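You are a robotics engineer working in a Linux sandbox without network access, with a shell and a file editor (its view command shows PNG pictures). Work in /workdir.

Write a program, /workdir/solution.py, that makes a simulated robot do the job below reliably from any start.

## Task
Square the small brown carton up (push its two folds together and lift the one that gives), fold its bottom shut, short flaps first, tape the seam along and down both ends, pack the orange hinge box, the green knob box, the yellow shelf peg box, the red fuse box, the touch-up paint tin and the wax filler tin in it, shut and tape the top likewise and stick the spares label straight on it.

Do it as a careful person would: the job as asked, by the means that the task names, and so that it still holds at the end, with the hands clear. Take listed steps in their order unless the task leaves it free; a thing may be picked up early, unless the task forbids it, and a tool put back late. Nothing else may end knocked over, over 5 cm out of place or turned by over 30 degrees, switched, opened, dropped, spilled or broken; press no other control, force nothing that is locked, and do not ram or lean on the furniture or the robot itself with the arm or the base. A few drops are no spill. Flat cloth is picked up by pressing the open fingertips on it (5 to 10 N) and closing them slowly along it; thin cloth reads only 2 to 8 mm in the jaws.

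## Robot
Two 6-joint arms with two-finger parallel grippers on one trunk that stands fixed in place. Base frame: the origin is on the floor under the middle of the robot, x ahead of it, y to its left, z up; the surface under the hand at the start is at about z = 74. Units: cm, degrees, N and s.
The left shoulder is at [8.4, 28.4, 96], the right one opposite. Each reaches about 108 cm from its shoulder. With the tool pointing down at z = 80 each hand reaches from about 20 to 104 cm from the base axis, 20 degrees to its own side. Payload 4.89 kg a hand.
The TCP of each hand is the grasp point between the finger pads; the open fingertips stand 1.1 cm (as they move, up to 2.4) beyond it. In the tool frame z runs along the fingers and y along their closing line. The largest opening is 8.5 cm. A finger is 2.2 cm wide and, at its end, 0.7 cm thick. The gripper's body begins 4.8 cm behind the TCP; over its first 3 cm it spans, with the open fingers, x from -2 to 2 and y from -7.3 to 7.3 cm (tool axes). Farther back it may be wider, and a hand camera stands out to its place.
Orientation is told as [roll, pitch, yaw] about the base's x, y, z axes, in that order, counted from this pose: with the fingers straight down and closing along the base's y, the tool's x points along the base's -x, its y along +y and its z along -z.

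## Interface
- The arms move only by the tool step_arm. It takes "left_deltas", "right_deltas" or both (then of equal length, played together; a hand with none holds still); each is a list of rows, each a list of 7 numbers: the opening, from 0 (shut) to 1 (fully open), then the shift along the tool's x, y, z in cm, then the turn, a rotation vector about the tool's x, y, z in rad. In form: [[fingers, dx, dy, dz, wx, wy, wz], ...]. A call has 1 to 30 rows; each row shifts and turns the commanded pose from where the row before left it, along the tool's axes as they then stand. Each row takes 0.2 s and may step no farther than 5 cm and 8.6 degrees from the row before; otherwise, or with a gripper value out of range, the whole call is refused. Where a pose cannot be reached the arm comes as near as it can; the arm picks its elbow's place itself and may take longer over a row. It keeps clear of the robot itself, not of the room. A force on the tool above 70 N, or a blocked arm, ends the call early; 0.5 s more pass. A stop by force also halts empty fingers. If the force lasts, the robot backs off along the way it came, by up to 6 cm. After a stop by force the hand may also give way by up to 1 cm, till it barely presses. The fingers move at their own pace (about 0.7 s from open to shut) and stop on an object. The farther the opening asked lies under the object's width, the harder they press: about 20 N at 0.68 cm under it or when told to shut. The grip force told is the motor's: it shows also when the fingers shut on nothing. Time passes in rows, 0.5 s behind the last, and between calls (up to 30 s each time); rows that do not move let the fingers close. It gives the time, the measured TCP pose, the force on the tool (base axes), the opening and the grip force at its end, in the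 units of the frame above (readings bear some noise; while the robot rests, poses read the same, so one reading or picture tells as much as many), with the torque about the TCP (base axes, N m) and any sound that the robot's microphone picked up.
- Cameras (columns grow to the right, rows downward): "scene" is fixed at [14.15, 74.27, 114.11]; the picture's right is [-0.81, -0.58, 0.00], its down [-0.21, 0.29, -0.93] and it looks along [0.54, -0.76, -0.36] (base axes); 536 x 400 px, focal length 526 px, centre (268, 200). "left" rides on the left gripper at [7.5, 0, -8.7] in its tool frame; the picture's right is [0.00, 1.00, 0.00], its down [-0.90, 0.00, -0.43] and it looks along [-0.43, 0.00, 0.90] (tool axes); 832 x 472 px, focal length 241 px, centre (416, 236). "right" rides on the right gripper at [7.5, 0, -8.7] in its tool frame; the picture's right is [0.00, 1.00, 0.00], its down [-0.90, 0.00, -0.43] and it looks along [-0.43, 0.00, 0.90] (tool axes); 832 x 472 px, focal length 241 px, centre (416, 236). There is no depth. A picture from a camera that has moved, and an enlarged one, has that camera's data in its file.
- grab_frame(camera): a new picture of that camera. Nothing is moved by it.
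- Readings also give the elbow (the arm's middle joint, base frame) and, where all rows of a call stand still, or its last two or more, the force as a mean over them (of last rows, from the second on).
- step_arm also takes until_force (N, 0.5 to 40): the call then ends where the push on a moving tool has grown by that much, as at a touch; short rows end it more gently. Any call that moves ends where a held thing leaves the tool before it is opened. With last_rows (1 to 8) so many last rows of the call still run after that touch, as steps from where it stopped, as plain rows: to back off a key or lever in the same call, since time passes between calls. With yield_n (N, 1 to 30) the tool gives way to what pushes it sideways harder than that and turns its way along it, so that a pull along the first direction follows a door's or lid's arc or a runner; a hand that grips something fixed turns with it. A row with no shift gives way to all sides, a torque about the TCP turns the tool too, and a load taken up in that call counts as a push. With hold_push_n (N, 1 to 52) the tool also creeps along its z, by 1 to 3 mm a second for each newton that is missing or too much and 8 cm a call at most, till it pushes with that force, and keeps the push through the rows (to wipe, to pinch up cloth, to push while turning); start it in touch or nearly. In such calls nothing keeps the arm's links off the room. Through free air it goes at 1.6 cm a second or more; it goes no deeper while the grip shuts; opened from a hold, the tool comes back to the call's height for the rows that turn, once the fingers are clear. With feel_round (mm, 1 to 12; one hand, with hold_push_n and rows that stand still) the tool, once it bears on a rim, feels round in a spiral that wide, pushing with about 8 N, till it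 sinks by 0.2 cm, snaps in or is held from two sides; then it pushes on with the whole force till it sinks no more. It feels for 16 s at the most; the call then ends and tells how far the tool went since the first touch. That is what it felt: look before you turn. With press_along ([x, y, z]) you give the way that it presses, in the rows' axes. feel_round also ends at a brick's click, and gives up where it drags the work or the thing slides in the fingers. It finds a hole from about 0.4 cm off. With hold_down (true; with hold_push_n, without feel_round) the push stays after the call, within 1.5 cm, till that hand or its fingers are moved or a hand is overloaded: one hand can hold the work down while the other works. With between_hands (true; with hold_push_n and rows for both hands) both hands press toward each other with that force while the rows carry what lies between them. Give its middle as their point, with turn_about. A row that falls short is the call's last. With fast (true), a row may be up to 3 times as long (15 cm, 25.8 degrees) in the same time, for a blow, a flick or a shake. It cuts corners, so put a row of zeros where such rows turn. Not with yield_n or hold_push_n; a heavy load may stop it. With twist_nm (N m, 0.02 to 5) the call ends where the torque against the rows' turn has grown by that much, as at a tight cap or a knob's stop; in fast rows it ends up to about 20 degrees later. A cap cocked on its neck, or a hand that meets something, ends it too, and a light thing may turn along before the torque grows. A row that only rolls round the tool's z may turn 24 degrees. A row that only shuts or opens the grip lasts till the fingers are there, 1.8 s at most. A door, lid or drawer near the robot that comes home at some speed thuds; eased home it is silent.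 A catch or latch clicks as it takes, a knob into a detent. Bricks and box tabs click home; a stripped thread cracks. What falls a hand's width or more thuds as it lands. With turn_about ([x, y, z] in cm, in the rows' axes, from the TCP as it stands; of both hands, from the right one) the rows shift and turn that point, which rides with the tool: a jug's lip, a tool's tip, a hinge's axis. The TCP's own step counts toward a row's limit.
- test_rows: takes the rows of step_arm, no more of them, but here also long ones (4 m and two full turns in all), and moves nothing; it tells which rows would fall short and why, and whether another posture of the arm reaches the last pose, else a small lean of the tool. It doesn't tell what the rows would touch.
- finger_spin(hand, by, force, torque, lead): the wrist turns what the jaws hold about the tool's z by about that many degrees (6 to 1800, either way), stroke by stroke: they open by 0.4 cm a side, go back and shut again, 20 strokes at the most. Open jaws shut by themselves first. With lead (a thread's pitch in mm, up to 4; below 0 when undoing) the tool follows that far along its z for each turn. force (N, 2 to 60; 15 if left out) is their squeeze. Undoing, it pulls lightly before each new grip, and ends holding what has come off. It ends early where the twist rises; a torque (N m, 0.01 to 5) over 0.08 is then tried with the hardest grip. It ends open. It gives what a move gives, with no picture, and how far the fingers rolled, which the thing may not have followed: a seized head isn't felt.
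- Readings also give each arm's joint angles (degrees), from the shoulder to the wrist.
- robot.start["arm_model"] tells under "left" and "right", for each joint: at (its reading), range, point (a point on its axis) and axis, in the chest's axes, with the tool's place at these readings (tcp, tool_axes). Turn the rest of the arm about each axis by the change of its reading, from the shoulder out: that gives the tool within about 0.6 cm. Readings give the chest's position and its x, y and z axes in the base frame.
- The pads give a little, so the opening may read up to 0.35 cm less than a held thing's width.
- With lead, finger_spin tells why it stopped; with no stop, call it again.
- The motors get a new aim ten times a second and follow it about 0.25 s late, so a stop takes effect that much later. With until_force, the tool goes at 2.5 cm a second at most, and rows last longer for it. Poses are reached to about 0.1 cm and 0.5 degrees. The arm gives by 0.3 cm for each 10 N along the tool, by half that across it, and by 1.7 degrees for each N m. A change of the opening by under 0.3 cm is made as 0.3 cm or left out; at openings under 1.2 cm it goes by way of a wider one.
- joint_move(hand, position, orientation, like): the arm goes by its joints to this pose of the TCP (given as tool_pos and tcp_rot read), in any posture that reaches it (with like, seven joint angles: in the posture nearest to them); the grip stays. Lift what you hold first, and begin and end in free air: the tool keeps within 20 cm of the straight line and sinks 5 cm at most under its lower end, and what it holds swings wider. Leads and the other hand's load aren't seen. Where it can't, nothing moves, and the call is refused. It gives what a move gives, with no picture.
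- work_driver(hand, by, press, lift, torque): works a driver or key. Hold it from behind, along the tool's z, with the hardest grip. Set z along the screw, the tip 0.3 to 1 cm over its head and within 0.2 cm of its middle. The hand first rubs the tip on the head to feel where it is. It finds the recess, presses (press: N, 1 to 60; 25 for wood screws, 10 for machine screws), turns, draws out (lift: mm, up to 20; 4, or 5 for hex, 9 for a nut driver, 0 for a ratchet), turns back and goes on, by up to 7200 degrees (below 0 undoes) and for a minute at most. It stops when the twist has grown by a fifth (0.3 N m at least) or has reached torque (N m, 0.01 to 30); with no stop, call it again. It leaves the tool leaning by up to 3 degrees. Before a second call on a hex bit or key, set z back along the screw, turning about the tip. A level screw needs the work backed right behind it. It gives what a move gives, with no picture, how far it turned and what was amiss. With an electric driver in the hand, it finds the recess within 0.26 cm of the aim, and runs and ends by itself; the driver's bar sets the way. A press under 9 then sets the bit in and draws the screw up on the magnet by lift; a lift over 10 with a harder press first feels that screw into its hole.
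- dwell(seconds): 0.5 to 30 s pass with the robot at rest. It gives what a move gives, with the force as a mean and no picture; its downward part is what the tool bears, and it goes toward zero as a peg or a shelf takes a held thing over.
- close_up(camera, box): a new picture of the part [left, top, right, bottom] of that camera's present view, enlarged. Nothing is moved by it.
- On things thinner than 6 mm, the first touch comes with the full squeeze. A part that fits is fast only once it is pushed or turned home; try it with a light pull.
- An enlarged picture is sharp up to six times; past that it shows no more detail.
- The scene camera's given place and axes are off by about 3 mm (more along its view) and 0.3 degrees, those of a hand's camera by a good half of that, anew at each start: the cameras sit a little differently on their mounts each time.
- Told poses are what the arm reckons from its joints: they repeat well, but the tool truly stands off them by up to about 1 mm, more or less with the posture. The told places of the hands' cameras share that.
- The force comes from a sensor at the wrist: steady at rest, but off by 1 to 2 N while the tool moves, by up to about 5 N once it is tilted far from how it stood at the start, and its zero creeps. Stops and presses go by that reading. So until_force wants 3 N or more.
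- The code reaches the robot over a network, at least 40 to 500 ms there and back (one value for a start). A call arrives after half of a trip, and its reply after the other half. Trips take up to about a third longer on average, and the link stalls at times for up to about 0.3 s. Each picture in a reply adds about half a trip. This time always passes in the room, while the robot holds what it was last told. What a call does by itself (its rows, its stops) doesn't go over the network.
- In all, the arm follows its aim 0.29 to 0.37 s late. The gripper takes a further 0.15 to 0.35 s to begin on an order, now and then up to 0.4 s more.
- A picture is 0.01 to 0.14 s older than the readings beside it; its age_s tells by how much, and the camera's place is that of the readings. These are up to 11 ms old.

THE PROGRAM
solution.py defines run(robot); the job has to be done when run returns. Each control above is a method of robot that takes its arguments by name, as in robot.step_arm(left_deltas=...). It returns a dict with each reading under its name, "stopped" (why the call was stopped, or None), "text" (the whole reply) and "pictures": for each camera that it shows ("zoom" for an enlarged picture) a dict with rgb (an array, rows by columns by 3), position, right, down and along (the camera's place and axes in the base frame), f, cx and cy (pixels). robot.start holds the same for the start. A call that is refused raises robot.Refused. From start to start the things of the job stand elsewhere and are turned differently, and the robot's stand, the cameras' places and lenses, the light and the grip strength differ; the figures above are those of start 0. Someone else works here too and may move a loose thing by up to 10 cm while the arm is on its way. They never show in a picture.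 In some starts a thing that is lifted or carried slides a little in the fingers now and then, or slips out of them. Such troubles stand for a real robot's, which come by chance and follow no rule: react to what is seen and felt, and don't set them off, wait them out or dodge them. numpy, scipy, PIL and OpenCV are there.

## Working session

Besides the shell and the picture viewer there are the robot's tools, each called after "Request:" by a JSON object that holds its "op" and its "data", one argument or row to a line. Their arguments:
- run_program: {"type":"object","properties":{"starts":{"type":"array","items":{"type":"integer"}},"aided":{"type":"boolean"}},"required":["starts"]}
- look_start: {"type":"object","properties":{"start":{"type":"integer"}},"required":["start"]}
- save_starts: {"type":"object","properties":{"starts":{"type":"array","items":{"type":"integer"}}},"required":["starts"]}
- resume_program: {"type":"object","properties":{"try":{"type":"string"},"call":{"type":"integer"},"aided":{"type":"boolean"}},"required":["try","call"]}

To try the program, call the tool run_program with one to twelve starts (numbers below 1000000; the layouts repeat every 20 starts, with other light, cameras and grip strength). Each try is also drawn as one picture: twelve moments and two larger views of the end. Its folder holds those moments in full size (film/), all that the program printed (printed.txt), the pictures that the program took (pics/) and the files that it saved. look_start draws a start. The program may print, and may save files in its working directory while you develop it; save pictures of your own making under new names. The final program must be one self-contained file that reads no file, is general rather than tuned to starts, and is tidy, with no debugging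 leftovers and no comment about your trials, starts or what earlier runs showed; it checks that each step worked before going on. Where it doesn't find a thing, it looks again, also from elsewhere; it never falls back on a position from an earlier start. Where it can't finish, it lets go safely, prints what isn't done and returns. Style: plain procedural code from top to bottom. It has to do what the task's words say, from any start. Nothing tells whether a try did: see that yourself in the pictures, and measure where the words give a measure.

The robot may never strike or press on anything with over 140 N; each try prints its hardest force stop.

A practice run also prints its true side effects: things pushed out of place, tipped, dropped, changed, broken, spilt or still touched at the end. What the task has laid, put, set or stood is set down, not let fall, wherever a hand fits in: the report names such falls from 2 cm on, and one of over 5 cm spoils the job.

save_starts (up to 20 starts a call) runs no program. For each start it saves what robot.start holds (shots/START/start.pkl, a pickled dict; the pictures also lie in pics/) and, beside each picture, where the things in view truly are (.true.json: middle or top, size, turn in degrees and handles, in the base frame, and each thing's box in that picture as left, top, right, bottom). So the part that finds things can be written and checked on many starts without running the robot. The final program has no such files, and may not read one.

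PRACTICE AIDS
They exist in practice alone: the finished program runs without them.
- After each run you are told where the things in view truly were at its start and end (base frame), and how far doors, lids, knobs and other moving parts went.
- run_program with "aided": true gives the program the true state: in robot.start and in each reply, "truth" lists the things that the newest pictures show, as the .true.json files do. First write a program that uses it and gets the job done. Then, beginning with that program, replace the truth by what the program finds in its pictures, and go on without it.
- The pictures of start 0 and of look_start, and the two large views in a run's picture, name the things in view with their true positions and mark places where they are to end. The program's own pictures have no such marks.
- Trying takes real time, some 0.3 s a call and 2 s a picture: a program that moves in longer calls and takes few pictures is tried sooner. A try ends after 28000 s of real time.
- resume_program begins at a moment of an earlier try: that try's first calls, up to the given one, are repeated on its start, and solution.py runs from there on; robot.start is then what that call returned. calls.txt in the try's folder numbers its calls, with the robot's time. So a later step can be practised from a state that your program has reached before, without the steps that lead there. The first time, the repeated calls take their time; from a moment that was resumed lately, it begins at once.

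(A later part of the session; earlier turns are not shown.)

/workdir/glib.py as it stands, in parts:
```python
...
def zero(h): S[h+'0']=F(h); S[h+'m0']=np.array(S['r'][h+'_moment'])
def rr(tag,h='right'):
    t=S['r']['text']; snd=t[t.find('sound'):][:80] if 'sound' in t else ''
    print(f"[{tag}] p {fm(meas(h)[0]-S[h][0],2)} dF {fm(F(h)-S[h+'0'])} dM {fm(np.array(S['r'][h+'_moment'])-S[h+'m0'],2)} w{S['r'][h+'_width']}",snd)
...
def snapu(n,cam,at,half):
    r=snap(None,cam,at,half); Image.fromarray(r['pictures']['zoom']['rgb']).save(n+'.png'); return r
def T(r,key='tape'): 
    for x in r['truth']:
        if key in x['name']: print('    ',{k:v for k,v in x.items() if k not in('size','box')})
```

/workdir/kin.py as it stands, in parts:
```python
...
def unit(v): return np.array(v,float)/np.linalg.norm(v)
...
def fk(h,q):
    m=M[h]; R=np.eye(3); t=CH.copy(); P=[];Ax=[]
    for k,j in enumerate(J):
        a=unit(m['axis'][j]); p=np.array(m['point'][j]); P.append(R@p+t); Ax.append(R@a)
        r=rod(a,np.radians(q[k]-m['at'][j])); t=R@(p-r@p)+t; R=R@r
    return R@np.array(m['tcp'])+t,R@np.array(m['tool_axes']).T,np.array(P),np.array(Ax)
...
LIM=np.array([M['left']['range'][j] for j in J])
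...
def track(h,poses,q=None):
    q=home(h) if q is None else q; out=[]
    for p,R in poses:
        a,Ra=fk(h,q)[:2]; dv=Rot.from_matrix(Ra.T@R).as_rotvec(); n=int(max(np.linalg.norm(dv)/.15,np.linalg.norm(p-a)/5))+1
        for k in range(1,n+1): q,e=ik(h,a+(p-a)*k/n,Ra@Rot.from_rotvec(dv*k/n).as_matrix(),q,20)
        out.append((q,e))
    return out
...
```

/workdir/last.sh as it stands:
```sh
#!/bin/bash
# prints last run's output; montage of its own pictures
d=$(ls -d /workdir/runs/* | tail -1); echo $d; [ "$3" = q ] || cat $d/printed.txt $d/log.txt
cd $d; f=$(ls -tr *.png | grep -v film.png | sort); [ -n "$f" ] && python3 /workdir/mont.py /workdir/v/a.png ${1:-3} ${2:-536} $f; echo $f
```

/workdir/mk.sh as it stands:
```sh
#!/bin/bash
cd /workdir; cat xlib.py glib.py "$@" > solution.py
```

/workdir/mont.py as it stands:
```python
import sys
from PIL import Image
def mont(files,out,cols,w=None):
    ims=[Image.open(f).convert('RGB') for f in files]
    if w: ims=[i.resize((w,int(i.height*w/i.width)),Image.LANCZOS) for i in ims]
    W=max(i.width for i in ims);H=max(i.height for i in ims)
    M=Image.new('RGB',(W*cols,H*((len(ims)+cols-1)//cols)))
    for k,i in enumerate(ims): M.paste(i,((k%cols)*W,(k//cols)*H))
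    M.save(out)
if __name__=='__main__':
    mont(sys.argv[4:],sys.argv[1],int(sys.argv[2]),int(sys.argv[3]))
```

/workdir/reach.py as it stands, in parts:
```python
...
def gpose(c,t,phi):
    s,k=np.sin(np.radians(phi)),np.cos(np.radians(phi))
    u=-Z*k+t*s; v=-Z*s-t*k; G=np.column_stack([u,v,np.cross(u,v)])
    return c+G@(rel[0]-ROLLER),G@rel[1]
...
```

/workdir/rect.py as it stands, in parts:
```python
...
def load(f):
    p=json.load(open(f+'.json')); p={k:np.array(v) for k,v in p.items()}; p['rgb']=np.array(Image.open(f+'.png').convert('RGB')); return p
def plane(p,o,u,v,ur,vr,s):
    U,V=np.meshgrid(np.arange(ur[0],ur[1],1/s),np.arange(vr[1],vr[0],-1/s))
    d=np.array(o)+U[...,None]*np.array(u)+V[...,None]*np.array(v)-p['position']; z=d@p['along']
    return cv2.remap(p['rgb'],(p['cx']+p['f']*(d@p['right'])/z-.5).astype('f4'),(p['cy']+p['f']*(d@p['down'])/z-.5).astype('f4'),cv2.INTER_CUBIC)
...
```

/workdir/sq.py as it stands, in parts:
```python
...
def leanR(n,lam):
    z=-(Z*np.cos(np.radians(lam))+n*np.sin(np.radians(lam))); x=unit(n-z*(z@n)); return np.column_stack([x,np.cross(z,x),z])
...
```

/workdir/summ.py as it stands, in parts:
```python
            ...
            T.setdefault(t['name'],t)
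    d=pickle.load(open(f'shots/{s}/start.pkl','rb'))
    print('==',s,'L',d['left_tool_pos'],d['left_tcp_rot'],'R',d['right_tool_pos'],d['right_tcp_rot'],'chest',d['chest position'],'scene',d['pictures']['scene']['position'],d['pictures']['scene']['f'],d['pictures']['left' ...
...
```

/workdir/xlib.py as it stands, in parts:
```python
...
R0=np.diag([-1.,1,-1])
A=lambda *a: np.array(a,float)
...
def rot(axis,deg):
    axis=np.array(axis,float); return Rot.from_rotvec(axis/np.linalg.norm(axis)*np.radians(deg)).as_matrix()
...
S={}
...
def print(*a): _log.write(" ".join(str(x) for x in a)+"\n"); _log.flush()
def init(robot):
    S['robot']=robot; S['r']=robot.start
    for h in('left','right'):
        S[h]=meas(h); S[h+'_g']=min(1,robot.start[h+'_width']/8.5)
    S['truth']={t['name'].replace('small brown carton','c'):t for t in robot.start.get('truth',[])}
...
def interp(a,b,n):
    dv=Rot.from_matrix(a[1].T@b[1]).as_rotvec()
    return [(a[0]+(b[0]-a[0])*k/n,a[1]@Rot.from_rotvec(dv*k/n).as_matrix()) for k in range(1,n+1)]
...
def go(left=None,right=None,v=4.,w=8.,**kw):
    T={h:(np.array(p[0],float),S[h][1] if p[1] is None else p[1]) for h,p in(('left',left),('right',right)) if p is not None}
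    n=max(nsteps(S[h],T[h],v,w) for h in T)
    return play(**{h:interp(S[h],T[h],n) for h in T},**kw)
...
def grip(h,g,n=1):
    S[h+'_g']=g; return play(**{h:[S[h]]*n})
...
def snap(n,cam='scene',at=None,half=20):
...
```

View /workdir/v/a.png

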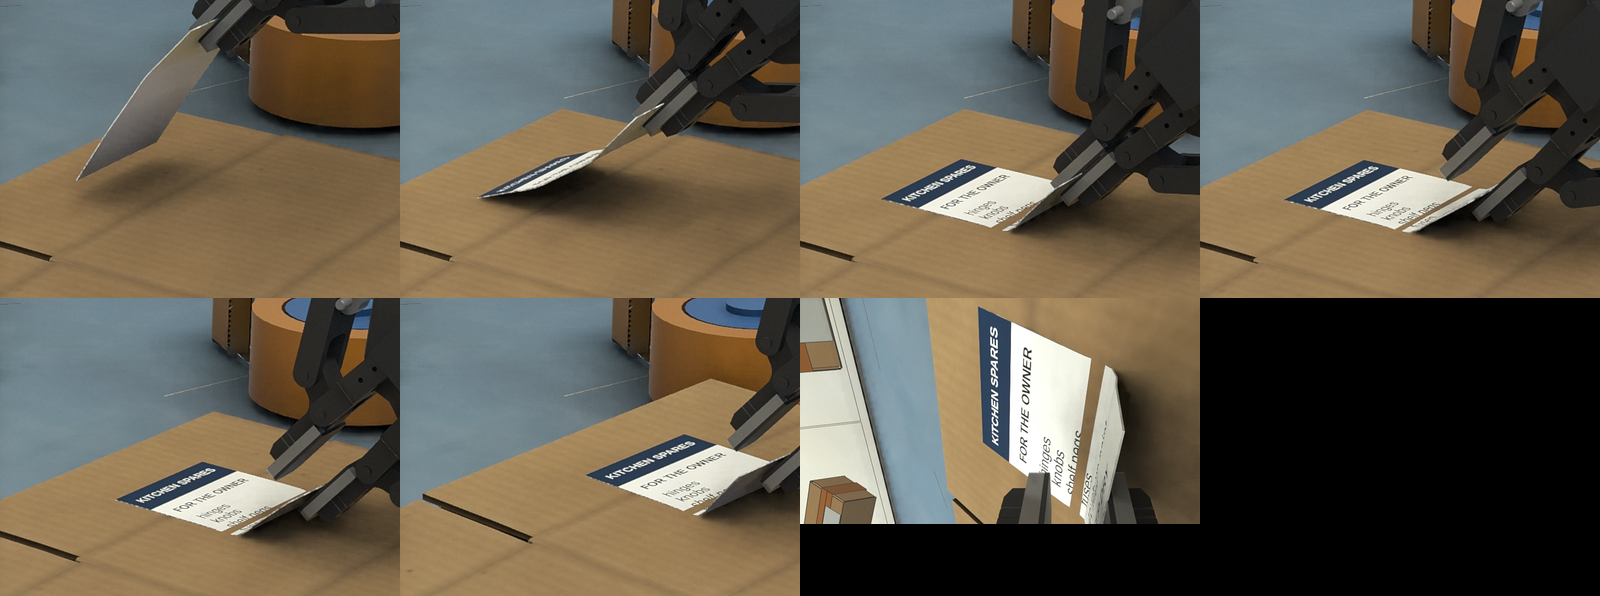

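```bash
cd /workdir && cat runs/036_start0/calls.txt | tail -18 | tr '\n' ';'; cat > e14.py <<'EOF'
def run(robot):
    init(robot); S['right_g']=0
    Fe=A(72,-14,75.3); R=S['right'][1]
    def look(n): T(snap(n,at=Fe-X*5+Z*2,half=7),'spares label')
    RL=leanR(unit(A(.3,1,0)),35); tipL=lambda q:(q-RL[:,2]*2.35+Z*.63,RL)
    go(left=tipL(Fe-X*2+Z*8),lg=0); go(left=tipL(Fe-X*2+Z*1)); zero('left'); zero('right')
    go(left=tipL(Fe-X*2-Z*.3),v=.4); rr('press','left'); look('a0')
    grip('right',.2,2); rr('open')
    for k in range(6):
        go(right=(S['right'][0]-X*.5,R),v=.3); rr('back'); look(f'a{k+1}')
    go(right=(S['right'][0]-X*3+Z*2,R),v=.5); rr('back'); look('a7')
    T(snapu('a8','right',Fe-X*5,6),'spares label')
EOF
./mk.sh sq.py e14.py
```

```text
15 18.1 s step_arm;16 18.2 s close_up;17 22.7 s step_arm;18 24.8 s step_arm;19 24.9 s grab_frame;20 25.1 s close_up;21 26.4 s step_arm;22 28.8 s step_arm;23 28.9 s close_up;24 32.0 s step_arm;25 32.2 s close_up;26 33.9 s step_arm;27 34.0 s close_up;28 36.1 s step_arm;29 36.3 s close_up;30 38.8 s step_arm;31 38.9 s close_up;32 39.2 s close_up;
```

Request:
{"op": "resume_program", "data": {
  "try": "runs/036_start0",
  "call": 25,
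  "aided": true
}}

```text
start 0: the program ran to its end; ended at 53 s after 21 calls; force stops 0; side effects: spares label is still touched; picture: runs/037_start0/film.png
truly, at the start (base frame, cm): small brown carton middle [63.5, 0.2, 74.2], turned -90.0 degrees; orange hinge box middle [85.9, 25.4, 75.8], turned 108.0 degrees; small brown carton inside top [59.0, 0.2, 81.6], turned -90.0 degrees; green knob box middle [52.3, 38.0, 75.8], turned -6.0 degrees; yellow shelf peg box middle [60.7, 36.8, 75.3], turned -38.0 degrees; red fuse box middle [51.3, 24.7, 75.4], turned 172.0 degrees; touch-up paint tin middle [73.4, 24.5, 76.0], turned -132.0 degrees; wax filler tin middle [61.2, 15.6, 75.2], turned 25.0 degrees; spares label middle [69.3, -49.5, 81.5], turned -90.0 degrees; small brown carton back bottom flap middle [54.7, -14.2, 75.1], turned to 0.0 degrees (shut 90.0, open 0.0); small brown carton right bottom flap middle [55.1, -17.5, 74.4], turned to -0.0 degrees (shut 90.0, open 0.0); small brown carton back wall middle [63.5, -14.2, 75.1], turned to 178.0 degrees (shut 90.0, open 0.0); blue tape gun middle [66.4, -35.1, 76.9], turned 2.0 degrees; small brown carton back top flap middle [72.3, -14.2, 75.1], turned to 0.0 degrees (shut 90.0, open 0.0); small brown carton front bottom flap middle [54.7, 0.2, 74.2], turned to 0.0 degrees (shut 90.0, open 0.0); small brown carton left bottom flap middle [55.1, 3.5, 74.8], turned to 0.0 degrees (shut 90.0, open 0.0)
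truly, at the end (base frame, cm): small brown carton middle [63.5, 0.3, 74.6], turned -91.0 degrees; orange hinge box middle [85.9, 25.4, 75.8], turned 108.0 degrees; small brown carton inside top [59.0, 0.0, 82.0], turned -91.0 degrees; green knob box middle [52.3, 38.0, 75.8], turned -6.0 degrees; yellow shelf peg box middle [60.7, 36.8, 75.3], turned -38.0 degrees; red fuse box middle [51.3, 24.7, 75.4], turned 172.0 degrees; touch-up paint tin middle [73.4, 24.5, 76.0], turned -132.0 degrees; wax filler tin middle [61.2, 15.6, 75.2], turned 25.0 degrees; spares label middle [66.2, -14.0, 75.3], turned -91.0 degrees; small brown carton back top flap middle [72.1, -14.4, 74.9], turned to 0.2 degrees (shut 90.0, open 0.0); small brown carton back bottom flap middle [54.5, -14.2, 75.0], turned to 0.0 degrees (shut 90.0, open 0.0); small brown carton right bottom flap middle [54.9, -17.4, 74.2], turned to 0.0 degrees (shut 90.0, open 0.0); small brown carton back wall middle [63.3, -14.3, 75.0], turned to 178.0 degrees (shut 90.0, open 0.0); small brown carton front top flap middle [72.2, 0.2, 74.5], turned to 0.4 degrees (shut 90.0, open 0.0); small brown carton front bottom flap middle [54.7, 0.3, 74.6], turned to 0.0 degrees (shut 90.0, open 0.0); small brown carton left top flap middle [71.9, 3.4, 75.3], turned to -0.0 degrees (shut 90.0, open 0.0)
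truly, parts that move: small brown carton back bottom flap turns from 90 (shut) to 0 (open) degrees: 0 at the start, 0 to 0 on the way, 0 at the end; small brown carton right bottom flap turns from 90 (shut) to 0 (open) degrees: -0 at the start, -0 to -0 on the way, 0 at the end; small brown carton back wall turns from 90 (shut) to 0 (open) degrees: 178 at the start, 178 to 178 on the way, 178 at the end; small brown carton back top flap turns from 90 (shut) to 0 (open) degrees: 0 at the start, 0 to 0.3 on the way, 0.2 at the end; small brown carton front bottom flap turns from 90 (shut) to 0 (open) degrees: 0 at the start, 0 to 0 on the way, 0 at the end; small brown carton left bottom flap turns from 90 (shut) to 0 (open) degrees: 0 at the start, 0 to 0 on the way, 0 at the end; small brown carton front top flap turns from 90 (shut) to 0 (open) degrees: 0 at the start, 0 to 0.4 on the way, 0.4 at the end; small brown carton left wall turns from 90 (shut) to 0 (open) degrees: 2 at the start, 2 to 2 on the way, 2 at the end
```

```bash
cd /workdir && ./last.sh 5 320
```

```text
/workdir/runs/037_start0
[press] p -0.07,0.02,0.21 dF -1.2,-0.1,4.5 dM -0.04,0.08,-0.05 w0.0 
     {'name': 'spares label', 'centre': [66.9, -14.0, 76.5], 'yaw': -90.0, 'tilt': 2, 'foot_top_z': [75.1, 77.9]}
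[open] p -0.01,0.02,0.03 dF 0.2,0.5,-0.7 dM -0.03,-0.05,-0.03 w1.68 
[back] p -0.05,0.04,-0.03 dF 0.3,0.2,-0.6 dM -0.01,-0.03,0.00 w1.68 
     {'name': 'spares label', 'centre': [66.4, -14.1, 76.1], 'yaw': -91.0, 'tilt': 12, 'foot_top_z': [75.0, 77.2]}
[back] p -0.11,0.05,-0.02 dF 0.5,-0.1,-0.6 dM 0.04,0.03,0.02 w1.68 
     {'name': 'spares label', 'centre': [66.3, -14.1, 75.8], 'yaw': -91.0, 'tilt': 8, 'foot_top_z': [75.0, 76.7]}
[back] p -0.12,0.05,-0.01 dF 0.3,0.1,-0.8 dM 0.02,-0.05,0.02 w1.68 
     {'name': 'spares label', 'centre': [66.3, -14.1, 75.6], 'yaw': -91.0, 'tilt': 5, 'foot_top_z': [75.0, 76.3]}
[back] p -0.10,-0.04,-0.01 dF 0.4,0.4,-0.9 dM -0.01,-0.02,-0.02 w1.68 
     {'name': 'spares label', 'centre': [66.2, -14.0, 75.2], 'yaw': -91.0, 'tilt': 2, 'foot_top_z': [75.0, 75.5]}
[back] p -0.02,0.01,0.03 dF 0.6,0.4,-0.7 dM -0.01,0.00,-0.02 w1.68 
     {'name': 'spares label', 'centre': [66.2, -14.0, 75.3], 'yaw': -91.0, 'tilt': 2, 'foot_top_z': [75.0, 75.5]}
[back] p -0.07,0.02,0.05 dF 0.4,0.1,-1.2 dM 0.02,-0.07,0.01 w1.68 
     {'name': 'spares label', 'centre': [66.2, -14.0, 75.3], 'yaw': -91.0, 'tilt': 2, 'foot_top_z': [75.0, 75.6]}
[back] p -0.16,0.02,0.01 dF 0.3,0.4,-0.9 dM -0.02,-0.05,-0.02 w1.68 
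     {'name': 'spares label', 'centre': [66.2, -14.0, 75.3], 'yaw': -91.0, 'tilt': 2, 'foot_top_z': [75.0, 75.6]}
     {'name': 'spares label', 'centre': [66.2, -14.0, 75.3], 'yaw': -91.0, 'tilt': 2, 'foot_top_z': [75.0, 75.6]}
a0.png a1.png a2.png a3.png a4.png a5.png a6.png a7.png a8.png
```

View /workdir/v/a.png

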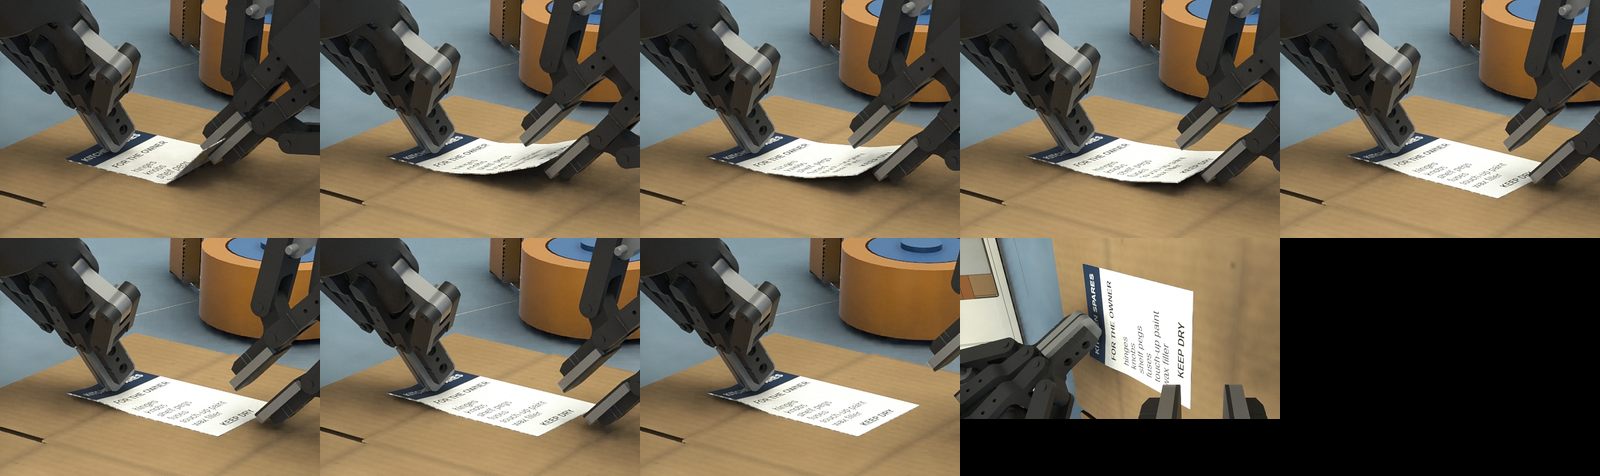

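```bash
cd /workdir
cat > e12.py <<'EOF'
def run(robot):
    init(robot); S['left_g']=.7; S['right_g']=0
    S['rel']=(A(3.37,-.03,.28),rot(Y,-1)@R0)
    M=A(70.0,-4.9,91.85); t=rot(Z,49)@Y; w=np.cross(Z,t)
    ph=-80
    for k,s in enumerate((11.85,11.75,11.65,11.55,11.4)):
        go(right=gpose(M+t*14-Z*1.5,t,ph)); zero('right')
        go(right=gpose(M+t*s-Z*1.5,t,ph),v=.3); rr(f'in{s}')
        go(right=gpose(M+t*s-Z*3.5,t,ph),v=.4); rr(f'down')
        go(right=gpose(M+t*14-Z*3.5,t,ph),v=1)
        go(right=gpose(M+t*15+w*10-Z*6,t,ph))
        snap(f'a{k}',at=M+t*10-Z*3,half=7)
EOF
./mk.sh sq.py e12.py; grep -h "press\|up-\|touch" runs/027_start3/log.txt
```

```text
[touch] p 0.00,0.00,0.00 dF 0.6,-0.2,-0.3 dM -0.08,-0.14,-0.02 w2.2 
[press] p 0.03,-0.14,0.00 dF 3.3,-2.5,0.0 dM -0.50,-0.75,-0.11 w2.2 
[up-3.5] p 0.05,-0.14,-0.06 dF 2.9,-2.4,-1.2 dM -0.49,-0.69,-0.11 w2.24 
[up-2] p 0.05,-0.10,-0.07 dF 3.0,-2.3,-1.1 dM -0.48,-0.69,-0.12 w2.24 
[up-0.7] p 0.05,-0.10,-0.02 dF 2.5,-2.7,-0.7 dM -0.46,-0.67,-0.11 w2.24 
```

Request:
{"op": "resume_program", "data": {
  "try": "runs/031_start3",
  "call": 148,
  "aided": true
}}

```text
start 3: the program ran to its end; ended at 323 s after 31 calls; force stops 0; side effects: spares carton back bottom is still touched; spares gun is still touched; picture: runs/038_start3/film.png
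truly, at the start (base frame, cm): small brown carton middle [71.9, 0.1, 74.2], turned -90.0 degrees; orange hinge box middle [73.1, 18.4, 75.8], turned 17.0 degrees; small brown carton inside top [67.5, 0.1, 81.6], turned -90.0 degrees; green knob box middle [68.4, 28.8, 75.8], turned -98.0 degrees; yellow shelf peg box middle [85.2, 32.7, 75.3], turned -114.0 degrees; red fuse box middle [63.9, 18.2, 75.4], turned -167.0 degrees; touch-up paint tin middle [84.5, 16.4, 76.0], turned -20.0 degrees; wax filler tin middle [97.4, 32.5, 75.2], turned 23.0 degrees; spares label middle [89.5, -52.2, 81.5], turned -51.0 degrees; blue tape gun middle [76.5, -35.8, 76.9], turned -1.0 degrees; small brown carton right bottom flap middle [63.7, -17.7, 74.4], turned to -0.0 degrees (shut 90.0, open 0.0); small brown carton back wall middle [72.0, -14.4, 75.1], turned to 178.0 degrees (shut 90.0, open 0.0); small brown carton back bottom flap middle [63.3, -14.5, 75.1], turned to 0.0 degrees (shut 90.0, open 0.0); small brown carton back top flap middle [80.8, -14.4, 75.1], turned to 0.0 degrees (shut 90.0, open 0.0); label dispenser middle [90.6, -51.3, 77.7], turned -51.0 degrees; small brown carton front bottom flap middle [63.2, 0.0, 74.2], turned to 0.0 degrees (shut 90.0, open 0.0)
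truly, at the end (base frame, cm): small brown carton middle [64.9, -10.6, 86.4], turned -42.0 degrees; orange hinge box middle [73.1, 18.4, 75.8], turned 17.0 degrees; small brown carton inside top [69.9, -5.1, 90.9], turned -42.0 degrees; green knob box middle [68.4, 28.8, 75.8], turned -98.0 degrees; yellow shelf peg box middle [85.2, 32.7, 75.3], turned -114.0 degrees; red fuse box middle [63.9, 18.2, 75.4], turned -167.0 degrees; touch-up paint tin middle [84.5, 16.4, 76.0], turned -20.0 degrees; wax filler tin middle [97.4, 32.5, 75.2], turned 23.0 degrees; spares label middle [89.5, -52.2, 81.5], turned -51.0 degrees; small brown carton back bottom flap middle [72.2, -2.2, 91.6], turned to 87.7 degrees (shut 90.0, open 0.0); small brown carton right bottom flap middle [74.9, -9.8, 90.9], turned to 92.1 degrees (shut 90.0, open 0.0); small brown carton back wall middle [74.7, 0.6, 86.4], turned to 89.1 degrees (shut 90.0, open 0.0); blue tape gun middle [41.9, 5.9, 93.0], turned -41.0 degrees; small brown carton front bottom flap middle [67.4, -7.9, 91.6], turned to 87.4 degrees (shut 90.0, open 0.0); small brown carton left bottom flap middle [64.6, -0.3, 91.0], turned to 90.5 degrees (shut 90.0, open 0.0); small brown carton right wall middle [77.7, -12.2, 86.4], turned to 90.9 degrees (shut 90.0, open 0.0)
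truly, parts that move: small brown carton right bottom flap turns from 90 (shut) to 0 (open) degrees: -0 at the start, -0 to 92.1 on the way, 92.1 at the end; small brown carton back wall turns from 90 (shut) to 0 (open) degrees: 178 at the start, 89.1 to 178 on the way, 89.1 at the end; small brown carton back bottom flap turns from 90 (shut) to 0 (open) degrees: 0 at the start, 0 to 87.7 on the way, 87.7 at the end; small brown carton back top flap turns from 90 (shut) to 0 (open) degrees: 0 at the start, 0 to 0 on the way, 0 at the end; small brown carton front bottom flap turns from 90 (shut) to 0 (open) degrees: 0 at the start, 0 to 87.5 on the way, 87.4 at the end; small brown carton left bottom flap turns from 90 (shut) to 0 (open) degrees: 90.5 at the start, 90.5 to 90.5 on the way, 90.5 at the end; small brown carton right wall turns from 90 (shut) to 0 (open) degrees: 90.9 at the start, 90.9 to 90.9 on the way, 90.9 at the end
```

```bash
cd /workdir && ./last.sh 5 300
```

```text
/workdir/runs/038_start3
[in11.85] p -0.11,0.03,-0.01 dF -0.7,-0.1,0.0 dM 0.01,0.00,-0.08 w2.28 
[down] p -0.08,0.03,0.02 dF 0.1,-0.1,0.0 dM 0.02,-0.01,0.01 w2.28 
[in11.75] p -0.09,-0.01,0.13 dF -0.3,1.0,0.3 dM 0.01,0.03,-0.02 w2.28 
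[down] p -0.15,0.01,0.13 dF 0.3,-0.2,0.2 dM -0.03,0.02,0.08 w2.28 
[in11.65] p -0.11,0.04,0.10 dF -1.9,1.9,0.0 dM 0.11,0.06,-0.03 w2.28 
[down] p -0.13,0.02,0.16 dF -2.5,2.0,0.3 dM 0.14,0.11,0.06 w2.28 
[in11.55] p -0.21,-0.00,0.18 dF -3.1,3.5,0.2 dM 0.17,0.17,0.01 w2.28 
[down] p -0.17,-0.00,0.20 dF -3.0,3.3,0.4 dM 0.17,0.20,0.06 w2.28 
[in11.4] p -0.33,0.06,0.15 dF -4.1,3.1,0.8 dM 0.16,0.25,0.04 w2.28 
[down] p -0.32,0.04,0.22 dF -3.9,3.1,1.6 dM 0.11,0.30,0.10 w2.28 
a0.png a1.png a2.png a3.png a4.png
```

View /workdir/v/a.png

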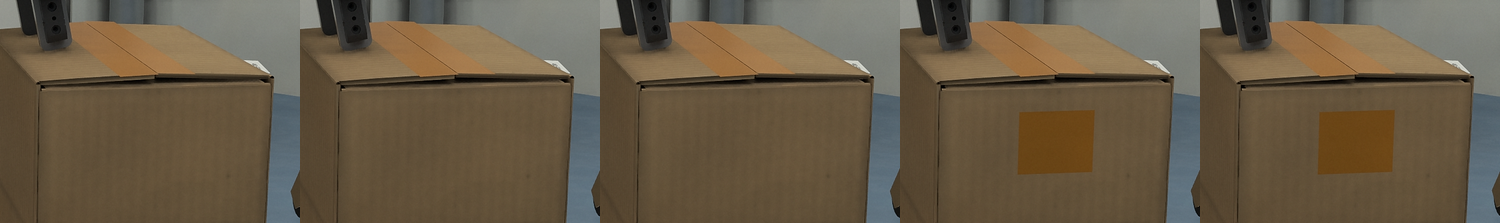

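```bash
cd /workdir
cat rect.py; cat > tops.py <<'EOF'
import numpy as np,pickle,cv2
def plane(p,z,xs,ys):
    X,Y=np.meshgrid(xs,ys,indexing='ij'); d=np.stack([X,Y,np.full_like(X,z)],-1)-p['position']
    zz=d@p['along']; u=p['cx']+p['f']*(d@p['right'])/zz; v=p['cy']+p['f']*(d@p['down'])/zz
    ok=(zz>1)&(u>0)&(v>0)&(u<p['rgb'].shape[1]-1)&(v<p['rgb'].shape[0]-1)
    return cv2.remap(p['rgb'],(u-.5).astype('f4'),(v-.5).astype('f4'),cv2.INTER_LINEAR)*ok[...,None],ok
xs=np.arange(125,30,-.4); ys=np.arange(85,-75,-.4); T=[]
for s in range(20):
    d=pickle.load(open(f'shots/{s}/start.pkl','rb'))['pictures']
    a,oa=plane(d['left'],74,xs,ys); b,ob=plane(d['right'],74,xs,ys)
    mid=(d['left']['position'][1]+d['right']['position'][1])/2
    im=np.where(((ys[None,:]>mid)&oa|~ob)[...,None],a,b).astype('u1').copy()
    for x in(50,60,70): 
        r=int((125-x)/.4); im[r,::6]=(255,255,0)
    im[::6,int(85/.4)]=(255,255,0)
    cv2.putText(im,str(s),(5,20),0,.7,(255,0,0),2); T.append(im)
cv2.imwrite('v/a.png',np.vstack([np.hstack(T[i:i+4]) for i in range(0,20,4)])[...,::-1])
EOF
python3 tops.py
```

```text
import numpy as np,json,cv2
from PIL import Image
def load(f):
    p=json.load(open(f+'.json')); p={k:np.array(v) for k,v in p.items()}; p['rgb']=np.array(Image.open(f+'.png').convert('RGB')); return p
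def plane(p,o,u,v,ur,vr,s):
    U,V=np.meshgrid(np.arange(ur[0],ur[1],1/s),np.arange(vr[1],vr[0],-1/s))
    d=np.array(o)+U[...,None]*np.array(u)+V[...,None]*np.array(v)-p['position']; z=d@p['along']
    return cv2.remap(p['rgb'],(p['cx']+p['f']*(d@p['right'])/z-.5).astype('f4'),(p['cy']+p['f']*(d@p['down'])/z-.5).astype('f4'),cv2.INTER_CUBIC)
def grid(im,ur,vr,s,st=1):
    im=im.copy()
    for a in range(int(np.ceil(ur[0])),int(ur[1])+1,st):
        x=int((a-ur[0])*s); im[::3,x:x+1]=(255,255,0); cv2.putText(im,str(a),(x+2,12),0,.4,(255,255,0))
    for a in range(int(np.ceil(vr[0])),int(vr[1])+1,st):
        y=int((vr[1]-a)*s); im[y:y+1,::3]=(255,255,0); cv2.putText(im,str(a),(2,y-2),0,.4,(255,255,0))
    return im
```

View /workdir/v/a.png

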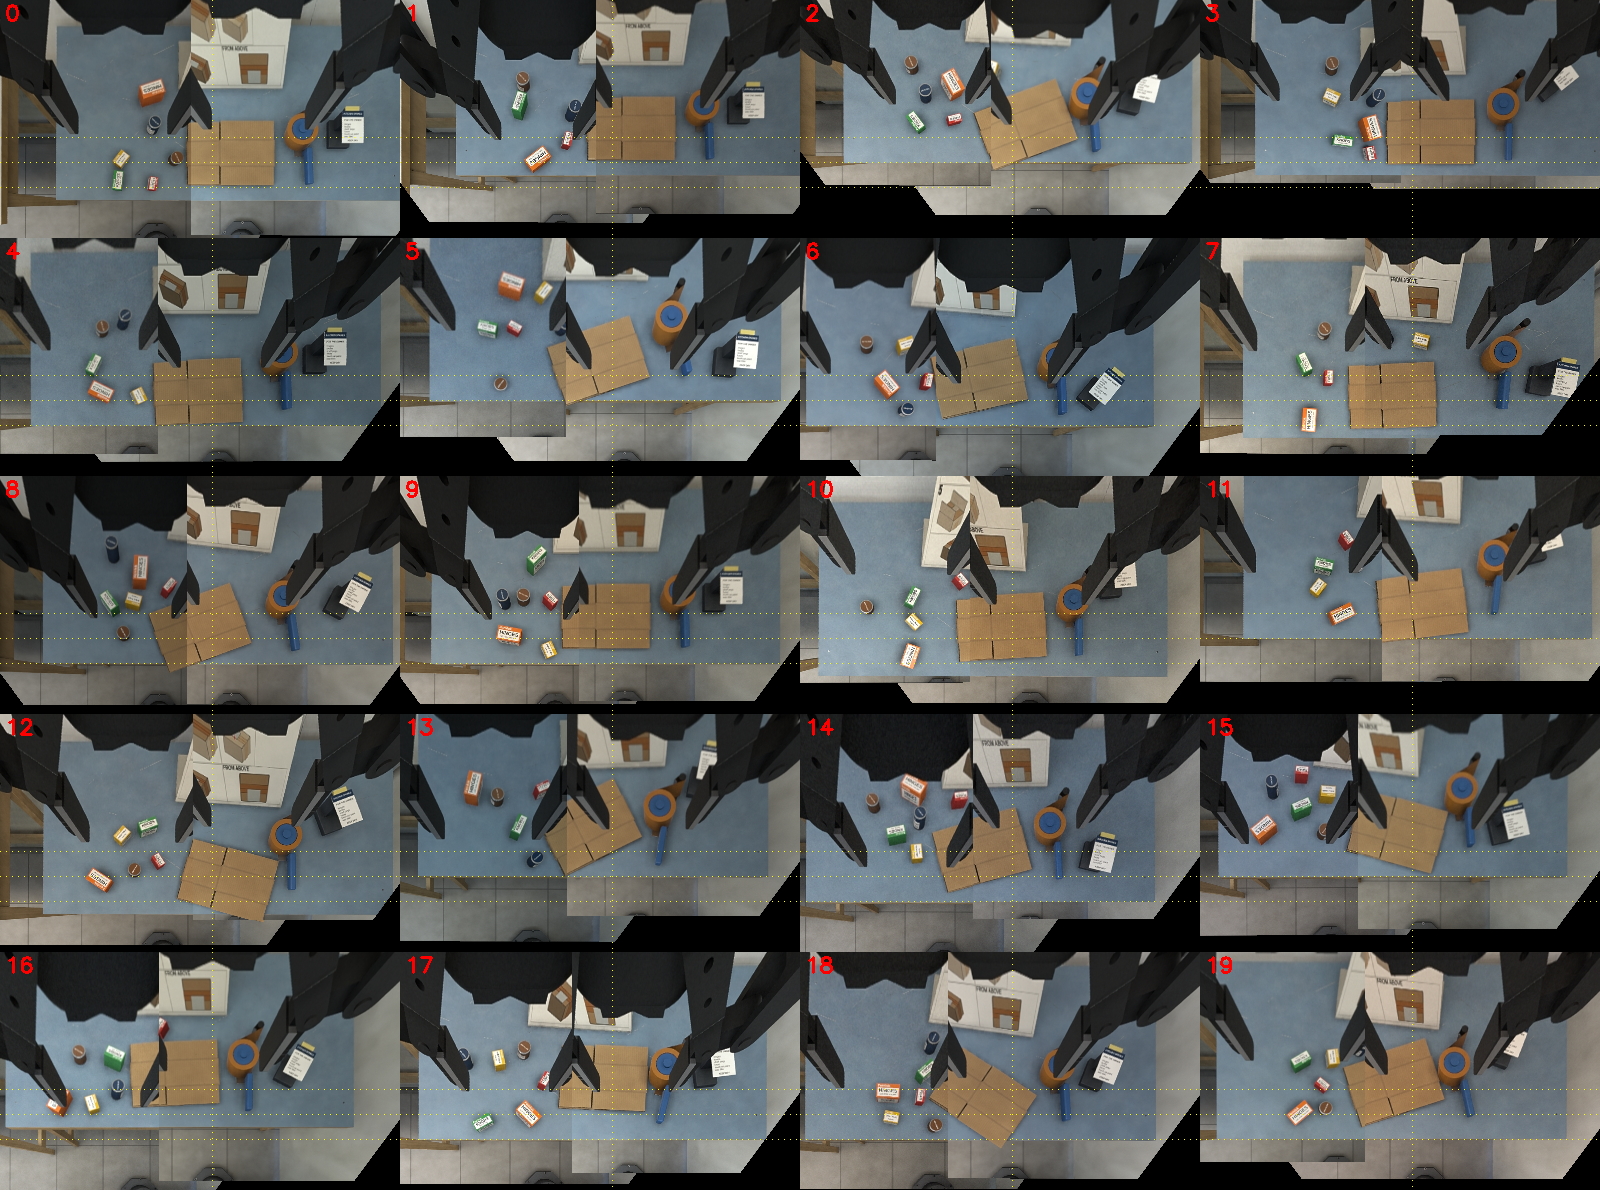

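```bash
cd /workdir
cat > col.py <<'EOF'
from kin import *
def seg(a,b,r,tag,n=None):
    n=n or max(2,int(np.linalg.norm(b-a)/(r*.7))+1); return [(a+(b-a)*k,r,tag) for k in np.linspace(0,1,n)]
def hand(o):
    L=[]; k=o/8.5
    for s in(1,-1):
        for x in(-.6,.6): L+=seg(A(x,s*(o/2+.45),1.9-1.2*k**3),A(x,s*(o/2+.6),-2),.5,'finger')
        f=A(0,s*(2.55+o/2),-2.75-1.25*k**3); d=A(0,s*np.interp(k,[0,.6,1],[5.52,6.16,6.21]),np.interp(k,[0,.6,1],[-6.35,-7.7,-8.73]))
        L+=seg(f,d,.75,'link')+seg(d,A(0,s*3,-8.35),.75,'link')
        for x in(-1.3,1.3): L+=seg(A(x,s*(1.3+o/2),-2.7),A(x,s*1.3,-7.7),.7,'inner')
    L+=seg(A(0,0,-11),A(0,0,-14),4.1,'body')+[(A(x,y,-8.2),1.7,'body') for x in(-1.3,1.3) for y in(-2.3,0,2.3)]
    L+=[(A(7.5,0,-8.7),1.9,'cam')]+seg(A(7.5,0,-8.7),A(3.5,0,-13.5),.7,'cam')+[(A(-5,y,z),1.6,'box') for y in(-.6,.6) for z in(-9.3,-11.5)]
    return L
def arm(h,q,o):
    p,R,P,Ax=fk(h,q); W=p-R[:,2]*24.2
    a1=Ax[1]*np.sign(Ax[1]@(P[2]-P[1]-0)) # toward forearm plane
    e0=P[2]-a1*((P[2]-P[1])@a1)
    L=seg(P[1],e0,5.2,'upper')+seg(e0,P[2],5.7,'elbow')+seg(P[2],P[3],3.9,'fore')+seg(P[3],P[4],4.1,'w1')+seg(P[4],W,4.1,'w2')+seg(W,p-R[:,2]*15,4,'w3')
    return L+[(p+R@c,r,t) for c,r,t in hand(o)]
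def gun(c,G):
    P=lambda u,v,w=0:c+G@A(u-23.7,v+3.1,w)
    L=[]
    for w in(-1,1): L+=seg(P(-5,.4,w*.8),P(7,.4,w*.8),1.1,'handle')
    for w in(-1.5,1.5):
        L+=[(P(13+4.2*np.cos(a),3+4.2*np.sin(a),w),1.3,'roll') for a in np.arange(0,6.28,.4)]+[(P(23.7,-3.1,w),1.2,'roller')]+seg(P(22.3,-.5,w),P(17,0,w),.6,'blade')
    return L
def arr(L): return np.array([c for c,r,t in L]),np.array([r for c,r,t in L]),[t for c,r,t in L]
def gap(La,Lb):
    a,ra,ta=arr(La); b,rb,tb=arr(Lb); d=np.linalg.norm(a[:,None]-b[None],axis=2)-ra[:,None]-rb[None]
    i,j=np.unravel_index(d.argmin(),d.shape); return d[i,j],ta[i]+'/'+tb[j]
def boxgap(L,c,R,half,skip=()):
    L=[x for x in L if x[2] not in skip]; a,r,t=arr(L); e=np.abs((a-c)@R)-half
    d=np.linalg.norm(np.maximum(e,0),axis=1)+np.minimum(e.max(1),0)-r; return d.min(),t[d.argmin()]
def table(L,edge,top=74,skip=()): return boxgap(L,A(edge+40,0,top-20),np.eye(3),A(40,100,20),skip)
def reach(h,p,R): return np.linalg.norm(p-R[:,2]*24.2-A(6,42 if h=='left' else -42,96))
EOF
cat > d1.py <<'EOF'
from col import *
import sys
def leanR(n,lam):
    z=-(Z*np.cos(np.radians(lam))+n*np.sin(np.radians(lam))); x=unit(n-z*(z@n)); return np.column_stack([x,np.cross(z,x),z])
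def gp(c,t,phi,tilt):
    s,k=np.sin(np.radians(phi)),np.cos(np.radians(phi))
    u=-Z*k+t*s; v=-Z*s-t*k; G=np.column_stack([u,v,np.cross(u,v)])
    return (c+G@A(4-23.7,3.5,.3),G@rot(Y,-tilt)@R0),gun(c,G)
def run(Mx,My,edge,top,tau,tilt,verbose=False):
    t=rot(Z,tau)@Y; f=np.cross(t,Z); M=A(Mx,My,top)
    def Lp(s,w,z,lam): R=leanR(t,lam); return M+t*s+f*w+Z*z-R[:,2]*2,R
    g=lambda s,z,phi:(M+t*s+Z*z,phi)
    H1=Lp(6.5,0,0,30); Wt=Lp(24,15,10,20); H2=Lp(-5,0,0,10)
    seq=[(H1,g(-16,8,20)),(H1,g(-14,-4.6,57)),(H1,g(-12,-4.6,57)),(H1,g(-12,0,50)),(H1,g(-10,1,20)),(H1,g(-3,1,0)),(Lp(9,0,5,30),g(-3,1,0)),(Wt,g(-3,1,0)),(Wt,g(2,1,-30)),(Wt,g(8,1,-60)),
      (Lp(-3,12,6,15),g(8,1,-60)),(Lp(-5,0,4,10),g(8,1,-60)),(H2,g(8,1,-60)),(H2,g(12,0,-65)),(H2,g(12,-4.6,-70)),(H2,g(15,-4,-70)),(Lp(-5,0,5,10),g(15,-4,-70))]
    ql=track('left',[(A(60,30,110),leanR(t,20))])[0][0]; qr=track('right',[(A(65,-25,110),rot(Y,-60)@R0)])[0][0]
    worst={}; prev=None
    def note(k,v,i):
        if k not in worst or v[0]<worst[k][0]: worst[k]=(round(float(v[0]),1),v[1],i)
    for i,(l,(c,phi)) in enumerate(seq):
        for k in ([1] if prev is None else (.33,.67,1)):
            if prev is None: ll,cc,pp=l,c,phi
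            else:
                l0,c0,p0=prev; ll=(l0[0]+(l[0]-l0[0])*k,l0[1]@Rot.from_rotvec(Rot.from_matrix(l0[1].T@l[1]).as_rotvec()*k).as_matrix()); cc=c0+(c-c0)*k; pp=p0+(phi-p0)*k
            r,G=gp(cc,t,pp,tilt); ql,el=track('left',[ll],ql)[0]; qr,er=track('right',[r],qr)[0]
            La,Ra=arm('left',ql,6),arm('right',qr,2.2)
            note('arms',gap(La,Ra),i); note('gun',gap(La,G),i); note('tab',table(Ra,edge),i); note('clut',table(Ra,edge+3,81.5),i)
            note('rL',(92-reach('left',*ll),''),i); note('rR',(92-reach('right',*r),''),i)
            note('limR',(min((qr-LIM[:,0]).min(),(LIM[:,1]-qr).min()),str(np.minimum(qr-LIM[:,0],LIM[:,1]-qr).argmin())),i); note('singR',(min(abs(qr[4]),180-abs(qr[4])),''),i)
        if verbose: print(i,ql,qr,gap(La,Ra),gap(La,G))
        prev=(l,c,phi)
    print(tau,tilt,(Mx,My,top),' '.join(f'{k}={v[0]}{v[1]}@{v[2]}' for k,v in worst.items()))
if __name__=='__main__':
  for tau,tilt in[(0,0),(10,0),(10,20),(20,20)]:
    for Mx,My,edge in[(60,-8,45),(60,8,45),(66,10,55),(70,-8,60),(70,5,60)]:
        for top in(91.85,84.8): run(Mx,My,edge,top,tau,tilt)
EOF
time python3 d1.py
```

```text
0 0 (60, -8, 91.85) arms=3.5fore/link@12 gun=2.4cam/roll@11 tab=9.2w1@14 clut=2.1w1@14 rL=7.0@10 rR=19.4@16 limR=-75.05@14 singR=34.6@15
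0 0 (60, -8, 84.8) arms=4.2fore/link@12 gun=2.4cam/roll@11 tab=2.1w1@14 clut=-2.0w1@16 rL=9.0@10 rR=19.2@15 limR=-75.05@14 singR=34.6@15
0 0 (60, 8, 91.85) arms=3.8w1/link@12 gun=2.4cam/roll@11 tab=9.0w1@2 clut=2.8w1@14 rL=14.5@10 rR=4.5@15 limR=-73.35@14 singR=30.4@13
0 0 (60, 8, 84.8) arms=3.8w1/link@12 gun=2.4cam/roll@11 tab=3.0w1@14 clut=-1.1w1@14 rL=16.7@10 rR=4.4@15 limR=-73.75@14 singR=30.0@16
0 0 (66, 10, 91.85) arms=3.7w1/link@12 gun=2.4cam/roll@11 tab=11.3w1@2 clut=7.2w1@14 rL=10.0@10 rR=0.5@16 limR=-73.15@14 singR=33.6@16
0 0 (66, 10, 84.8) arms=3.4w1/link@12 gun=2.4cam/roll@11 tab=6.3w1@14 clut=0.9link@2 rL=12.1@10 rR=0.4@16 limR=-72.45@14 singR=33.9@15
0 0 (70, -8, 91.85) arms=-7.1fore/w1@13 gun=2.2fore/roll@12 tab=10.1w1@14 clut=5.9w1@14 rL=-1.0@10 rR=14.8@16 limR=-75.05@14 singR=40.8@16
0 0 (70, -8, 84.8) arms=3.5fore/link@12 gun=2.4cam/roll@11 tab=4.0w1@14 clut=0.9link@1 rL=0.8@10 rR=14.6@15 limR=-75.05@14 singR=40.8@16
0 0 (70, 5, 91.85) arms=3.8w1/link@12 gun=2.4cam/roll@11 tab=11.2w1@14 clut=7.1w1@14 rL=4.7@10 rR=3.4@16 limR=-73.75@14 singR=37.5@13
0 0 (70, 5, 84.8) arms=3.8w1/link@12 gun=2.4cam/roll@11 tab=6.0w1@14 clut=0.9link@1 rL=6.7@10 rR=3.2@15 limR=-73.75@14 singR=36.9@15
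10 0 (60, -8, 91.85) arms=4.3fore/link@12 gun=2.4cam/roll@11 tab=7.5w1@1 clut=3.3w1@1 rL=8.7@10 rR=25.8@16 limR=-75.05@14 singR=43.2@16
10 0 (60, -8, 84.8) arms=5.1fore/link@12 gun=2.4cam/roll@11 tab=1.2w1@1 clut=0.9link@2 rL=10.7@10 rR=25.6@15 limR=-75.05@14 singR=43.2@16
10 0 (60, 8, 91.85) arms=4.0fore/link@12 gun=2.4cam/roll@11 tab=7.4w1@2 clut=2.9w1@2 rL=16.0@10 rR=10.7@15 limR=-75.05@14 singR=36.9@16
10 0 (60, 8, 84.8) arms=4.4w1/link@12 gun=2.4cam/roll@11 tab=0.9w1@2 clut=0.9link@2 rL=18.2@10 rR=10.6@16 limR=-75.05@14 singR=36.9@16
10 0 (66, 10, 91.85) arms=3.8fore/link@12 gun=2.4cam/roll@11 tab=8.7w1@2 clut=6.1w1@2 rL=11.5@10 rR=6.8@15 limR=-74.95@15 singR=40.7@15
10 0 (66, 10, 84.8) arms=4.1w1/link@12 gun=2.4cam/roll@11 tab=3.6w1@2 clut=0.9link@2 rL=13.6@10 rR=6.7@15 limR=-74.75@14 singR=40.9@16
10 0 (70, -8, 91.85) arms=2.8fore/link@12 gun=2.4cam/roll@11 tab=9.8w1@1 clut=7.9link@1 rL=0.7@10 rR=21.5@15 limR=-75.05@14 singR=50.0@15
10 0 (70, -8, 84.8) arms=3.8fore/link@12 gun=2.4cam/roll@11 tab=5.3w1@1 clut=0.9link@2 rL=2.5@10 rR=21.4@16 limR=-75.05@14 singR=50.0@15
10 0 (70, 5, 91.85) arms=3.5fore/link@12 gun=2.4cam/roll@11 tab=9.8w1@1 clut=7.9link@1 rL=6.2@10 rR=9.9@15 limR=-75.05@14 singR=44.1@16
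10 0 (70, 5, 84.8) arms=4.0fore/link@12 gun=2.4cam/roll@11 tab=5.3w1@1 clut=0.9link@2 rL=8.2@10 rR=9.8@16 limR=-75.05@14 singR=44.2@15
10 20 (60, -8, 91.85) arms=3.2fore/link@12 gun=2.4cam/roll@11 tab=12.5w1@2 clut=7.0w1@2 rL=8.7@10 rR=18.2@15 limR=-60.35@14 singR=21.9@15
10 20 (60, -8, 84.8) arms=4.4fore/link@12 gun=2.4cam/roll@11 tab=5.8w1@1 clut=2.2link@2 rL=10.7@10 rR=18.3@15 limR=-60.35@14 singR=21.9@15
10 20 (60, 8, 91.85) arms=3.9fore/link@12 gun=2.4cam/roll@11 tab=12.0w1@1 clut=6.2w1@1 rL=16.0@10 rR=3.0@16 limR=-54.95@14 singR=17.5@15
10 20 (60, 8, 84.8) arms=4.4fore/link@12 gun=2.4cam/roll@11 tab=5.2w1@1 clut=2.2link@2 rL=18.2@10 rR=3.1@16 limR=-54.25@14 singR=17.7@16
10 20 (66, 10, 91.85) arms=3.9fore/link@12 gun=2.4cam/roll@11 tab=13.2w1@1 clut=8.9w1@1 rL=11.5@10 rR=-0.7@16 limR=-55.75@14 singR=21.7@16
10 20 (66, 10, 84.8) arms=4.3fore/link@12 gun=2.4cam/roll@11 tab=7.1w1@1 clut=2.2link@2 rL=13.6@10 rR=-0.6@16 limR=-55.45@14 singR=21.5@16
10 20 (70, -8, 91.85) arms=-1.9elbow/w2@10 gun=2.4cam/roll@11 tab=14.1w1@1 clut=9.2link@1 rL=0.7@10 rR=14.3@15 limR=-64.25@14 singR=28.1@15
10 20 (70, -8, 84.8) arms=3.0fore/link@12 gun=2.4cam/roll@11 tab=8.3w1@1 clut=2.2link@2 rL=2.5@10 rR=14.5@16 limR=-64.25@14 singR=28.1@15
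10 20 (70, 5, 91.85) arms=3.3fore/link@12 gun=2.4cam/roll@11 tab=13.7w1@1 clut=9.2link@1 rL=6.2@10 rR=2.5@15 limR=-60.75@14 singR=24.5@16
10 20 (70, 5, 84.8) arms=4.0fore/link@12 gun=2.4cam/roll@11 tab=7.9w1@1 clut=2.2link@2 rL=8.2@10 rR=2.6@15 limR=-60.15@14 singR=24.6@15
20 20 (60, -8, 91.85) arms=4.7fore/link@12 gun=2.4cam/roll@11 tab=12.3w1@2 clut=4.9w1@2 rL=10.6@10 rR=25.4@16 limR=-65.15@14 singR=25.4@1
20 20 (60, -8, 84.8) arms=5.9fore/link@12 gun=2.4cam/roll@11 tab=5.3w1@2 clut=-2.1w1@2 rL=12.7@10 rR=25.5@16 limR=-65.15@14 singR=25.4@1
20 20 (60, 8, 91.85) arms=4.2fore/link@12 gun=2.4cam/roll@11 tab=11.8w1@1 clut=4.3w1@1 rL=17.7@10 rR=9.9@15 limR=-62.15@14 singR=24.5@15
20 20 (60, 8, 84.8) arms=5.1fore/link@12 gun=2.4cam/roll@11 tab=4.8w1@2 clut=-2.7w1@2 rL=19.9@10 rR=10.0@15 limR=-62.15@14 singR=24.5@15
20 20 (66, 10, 91.85) arms=3.6fore/link@12 gun=2.4cam/roll@11 tab=11.8w1@2 clut=4.7w1@1 rL=13.1@10 rR=6.4@15 limR=-63.95@14 singR=27.9@15
20 20 (66, 10, 84.8) arms=4.5fore/link@12 gun=2.4cam/roll@11 tab=4.7w1@1 clut=-1.1w1@1 rL=15.2@10 rR=6.5@15 limR=-63.95@14 singR=27.8@15
20 20 (70, -8, 91.85) arms=1.6elbow/w2@10 gun=2.4cam/roll@11 tab=12.2w1@1 clut=5.8w1@1 rL=2.5@10 rR=21.9@15 limR=-67.75@14 singR=30.2@1
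20 20 (70, -8, 84.8) arms=3.9fore/link@12 gun=2.4cam/roll@11 tab=5.3w1@2 clut=0.8w1@1 rL=4.4@10 rR=22.0@15 limR=-67.75@14 singR=30.2@1
20 20 (70, 5, 91.85) arms=3.0fore/link@12 gun=2.4cam/roll@11 tab=11.9w1@2 clut=5.2w1@1 rL=7.9@10 rR=9.9@15 limR=-65.85@14 singR=31.6@15
20 20 (70, 5, 84.8) arms=4.1fore/link@12 gun=2.4cam/roll@11 tab=4.8w1@1 clut=0.0w1@1 rL=9.9@10 rR=10.0@15 limR=-65.85@14 singR=31.6@15
real	0m13.754s
user	0m13.194s
sys	0m0.676s
```

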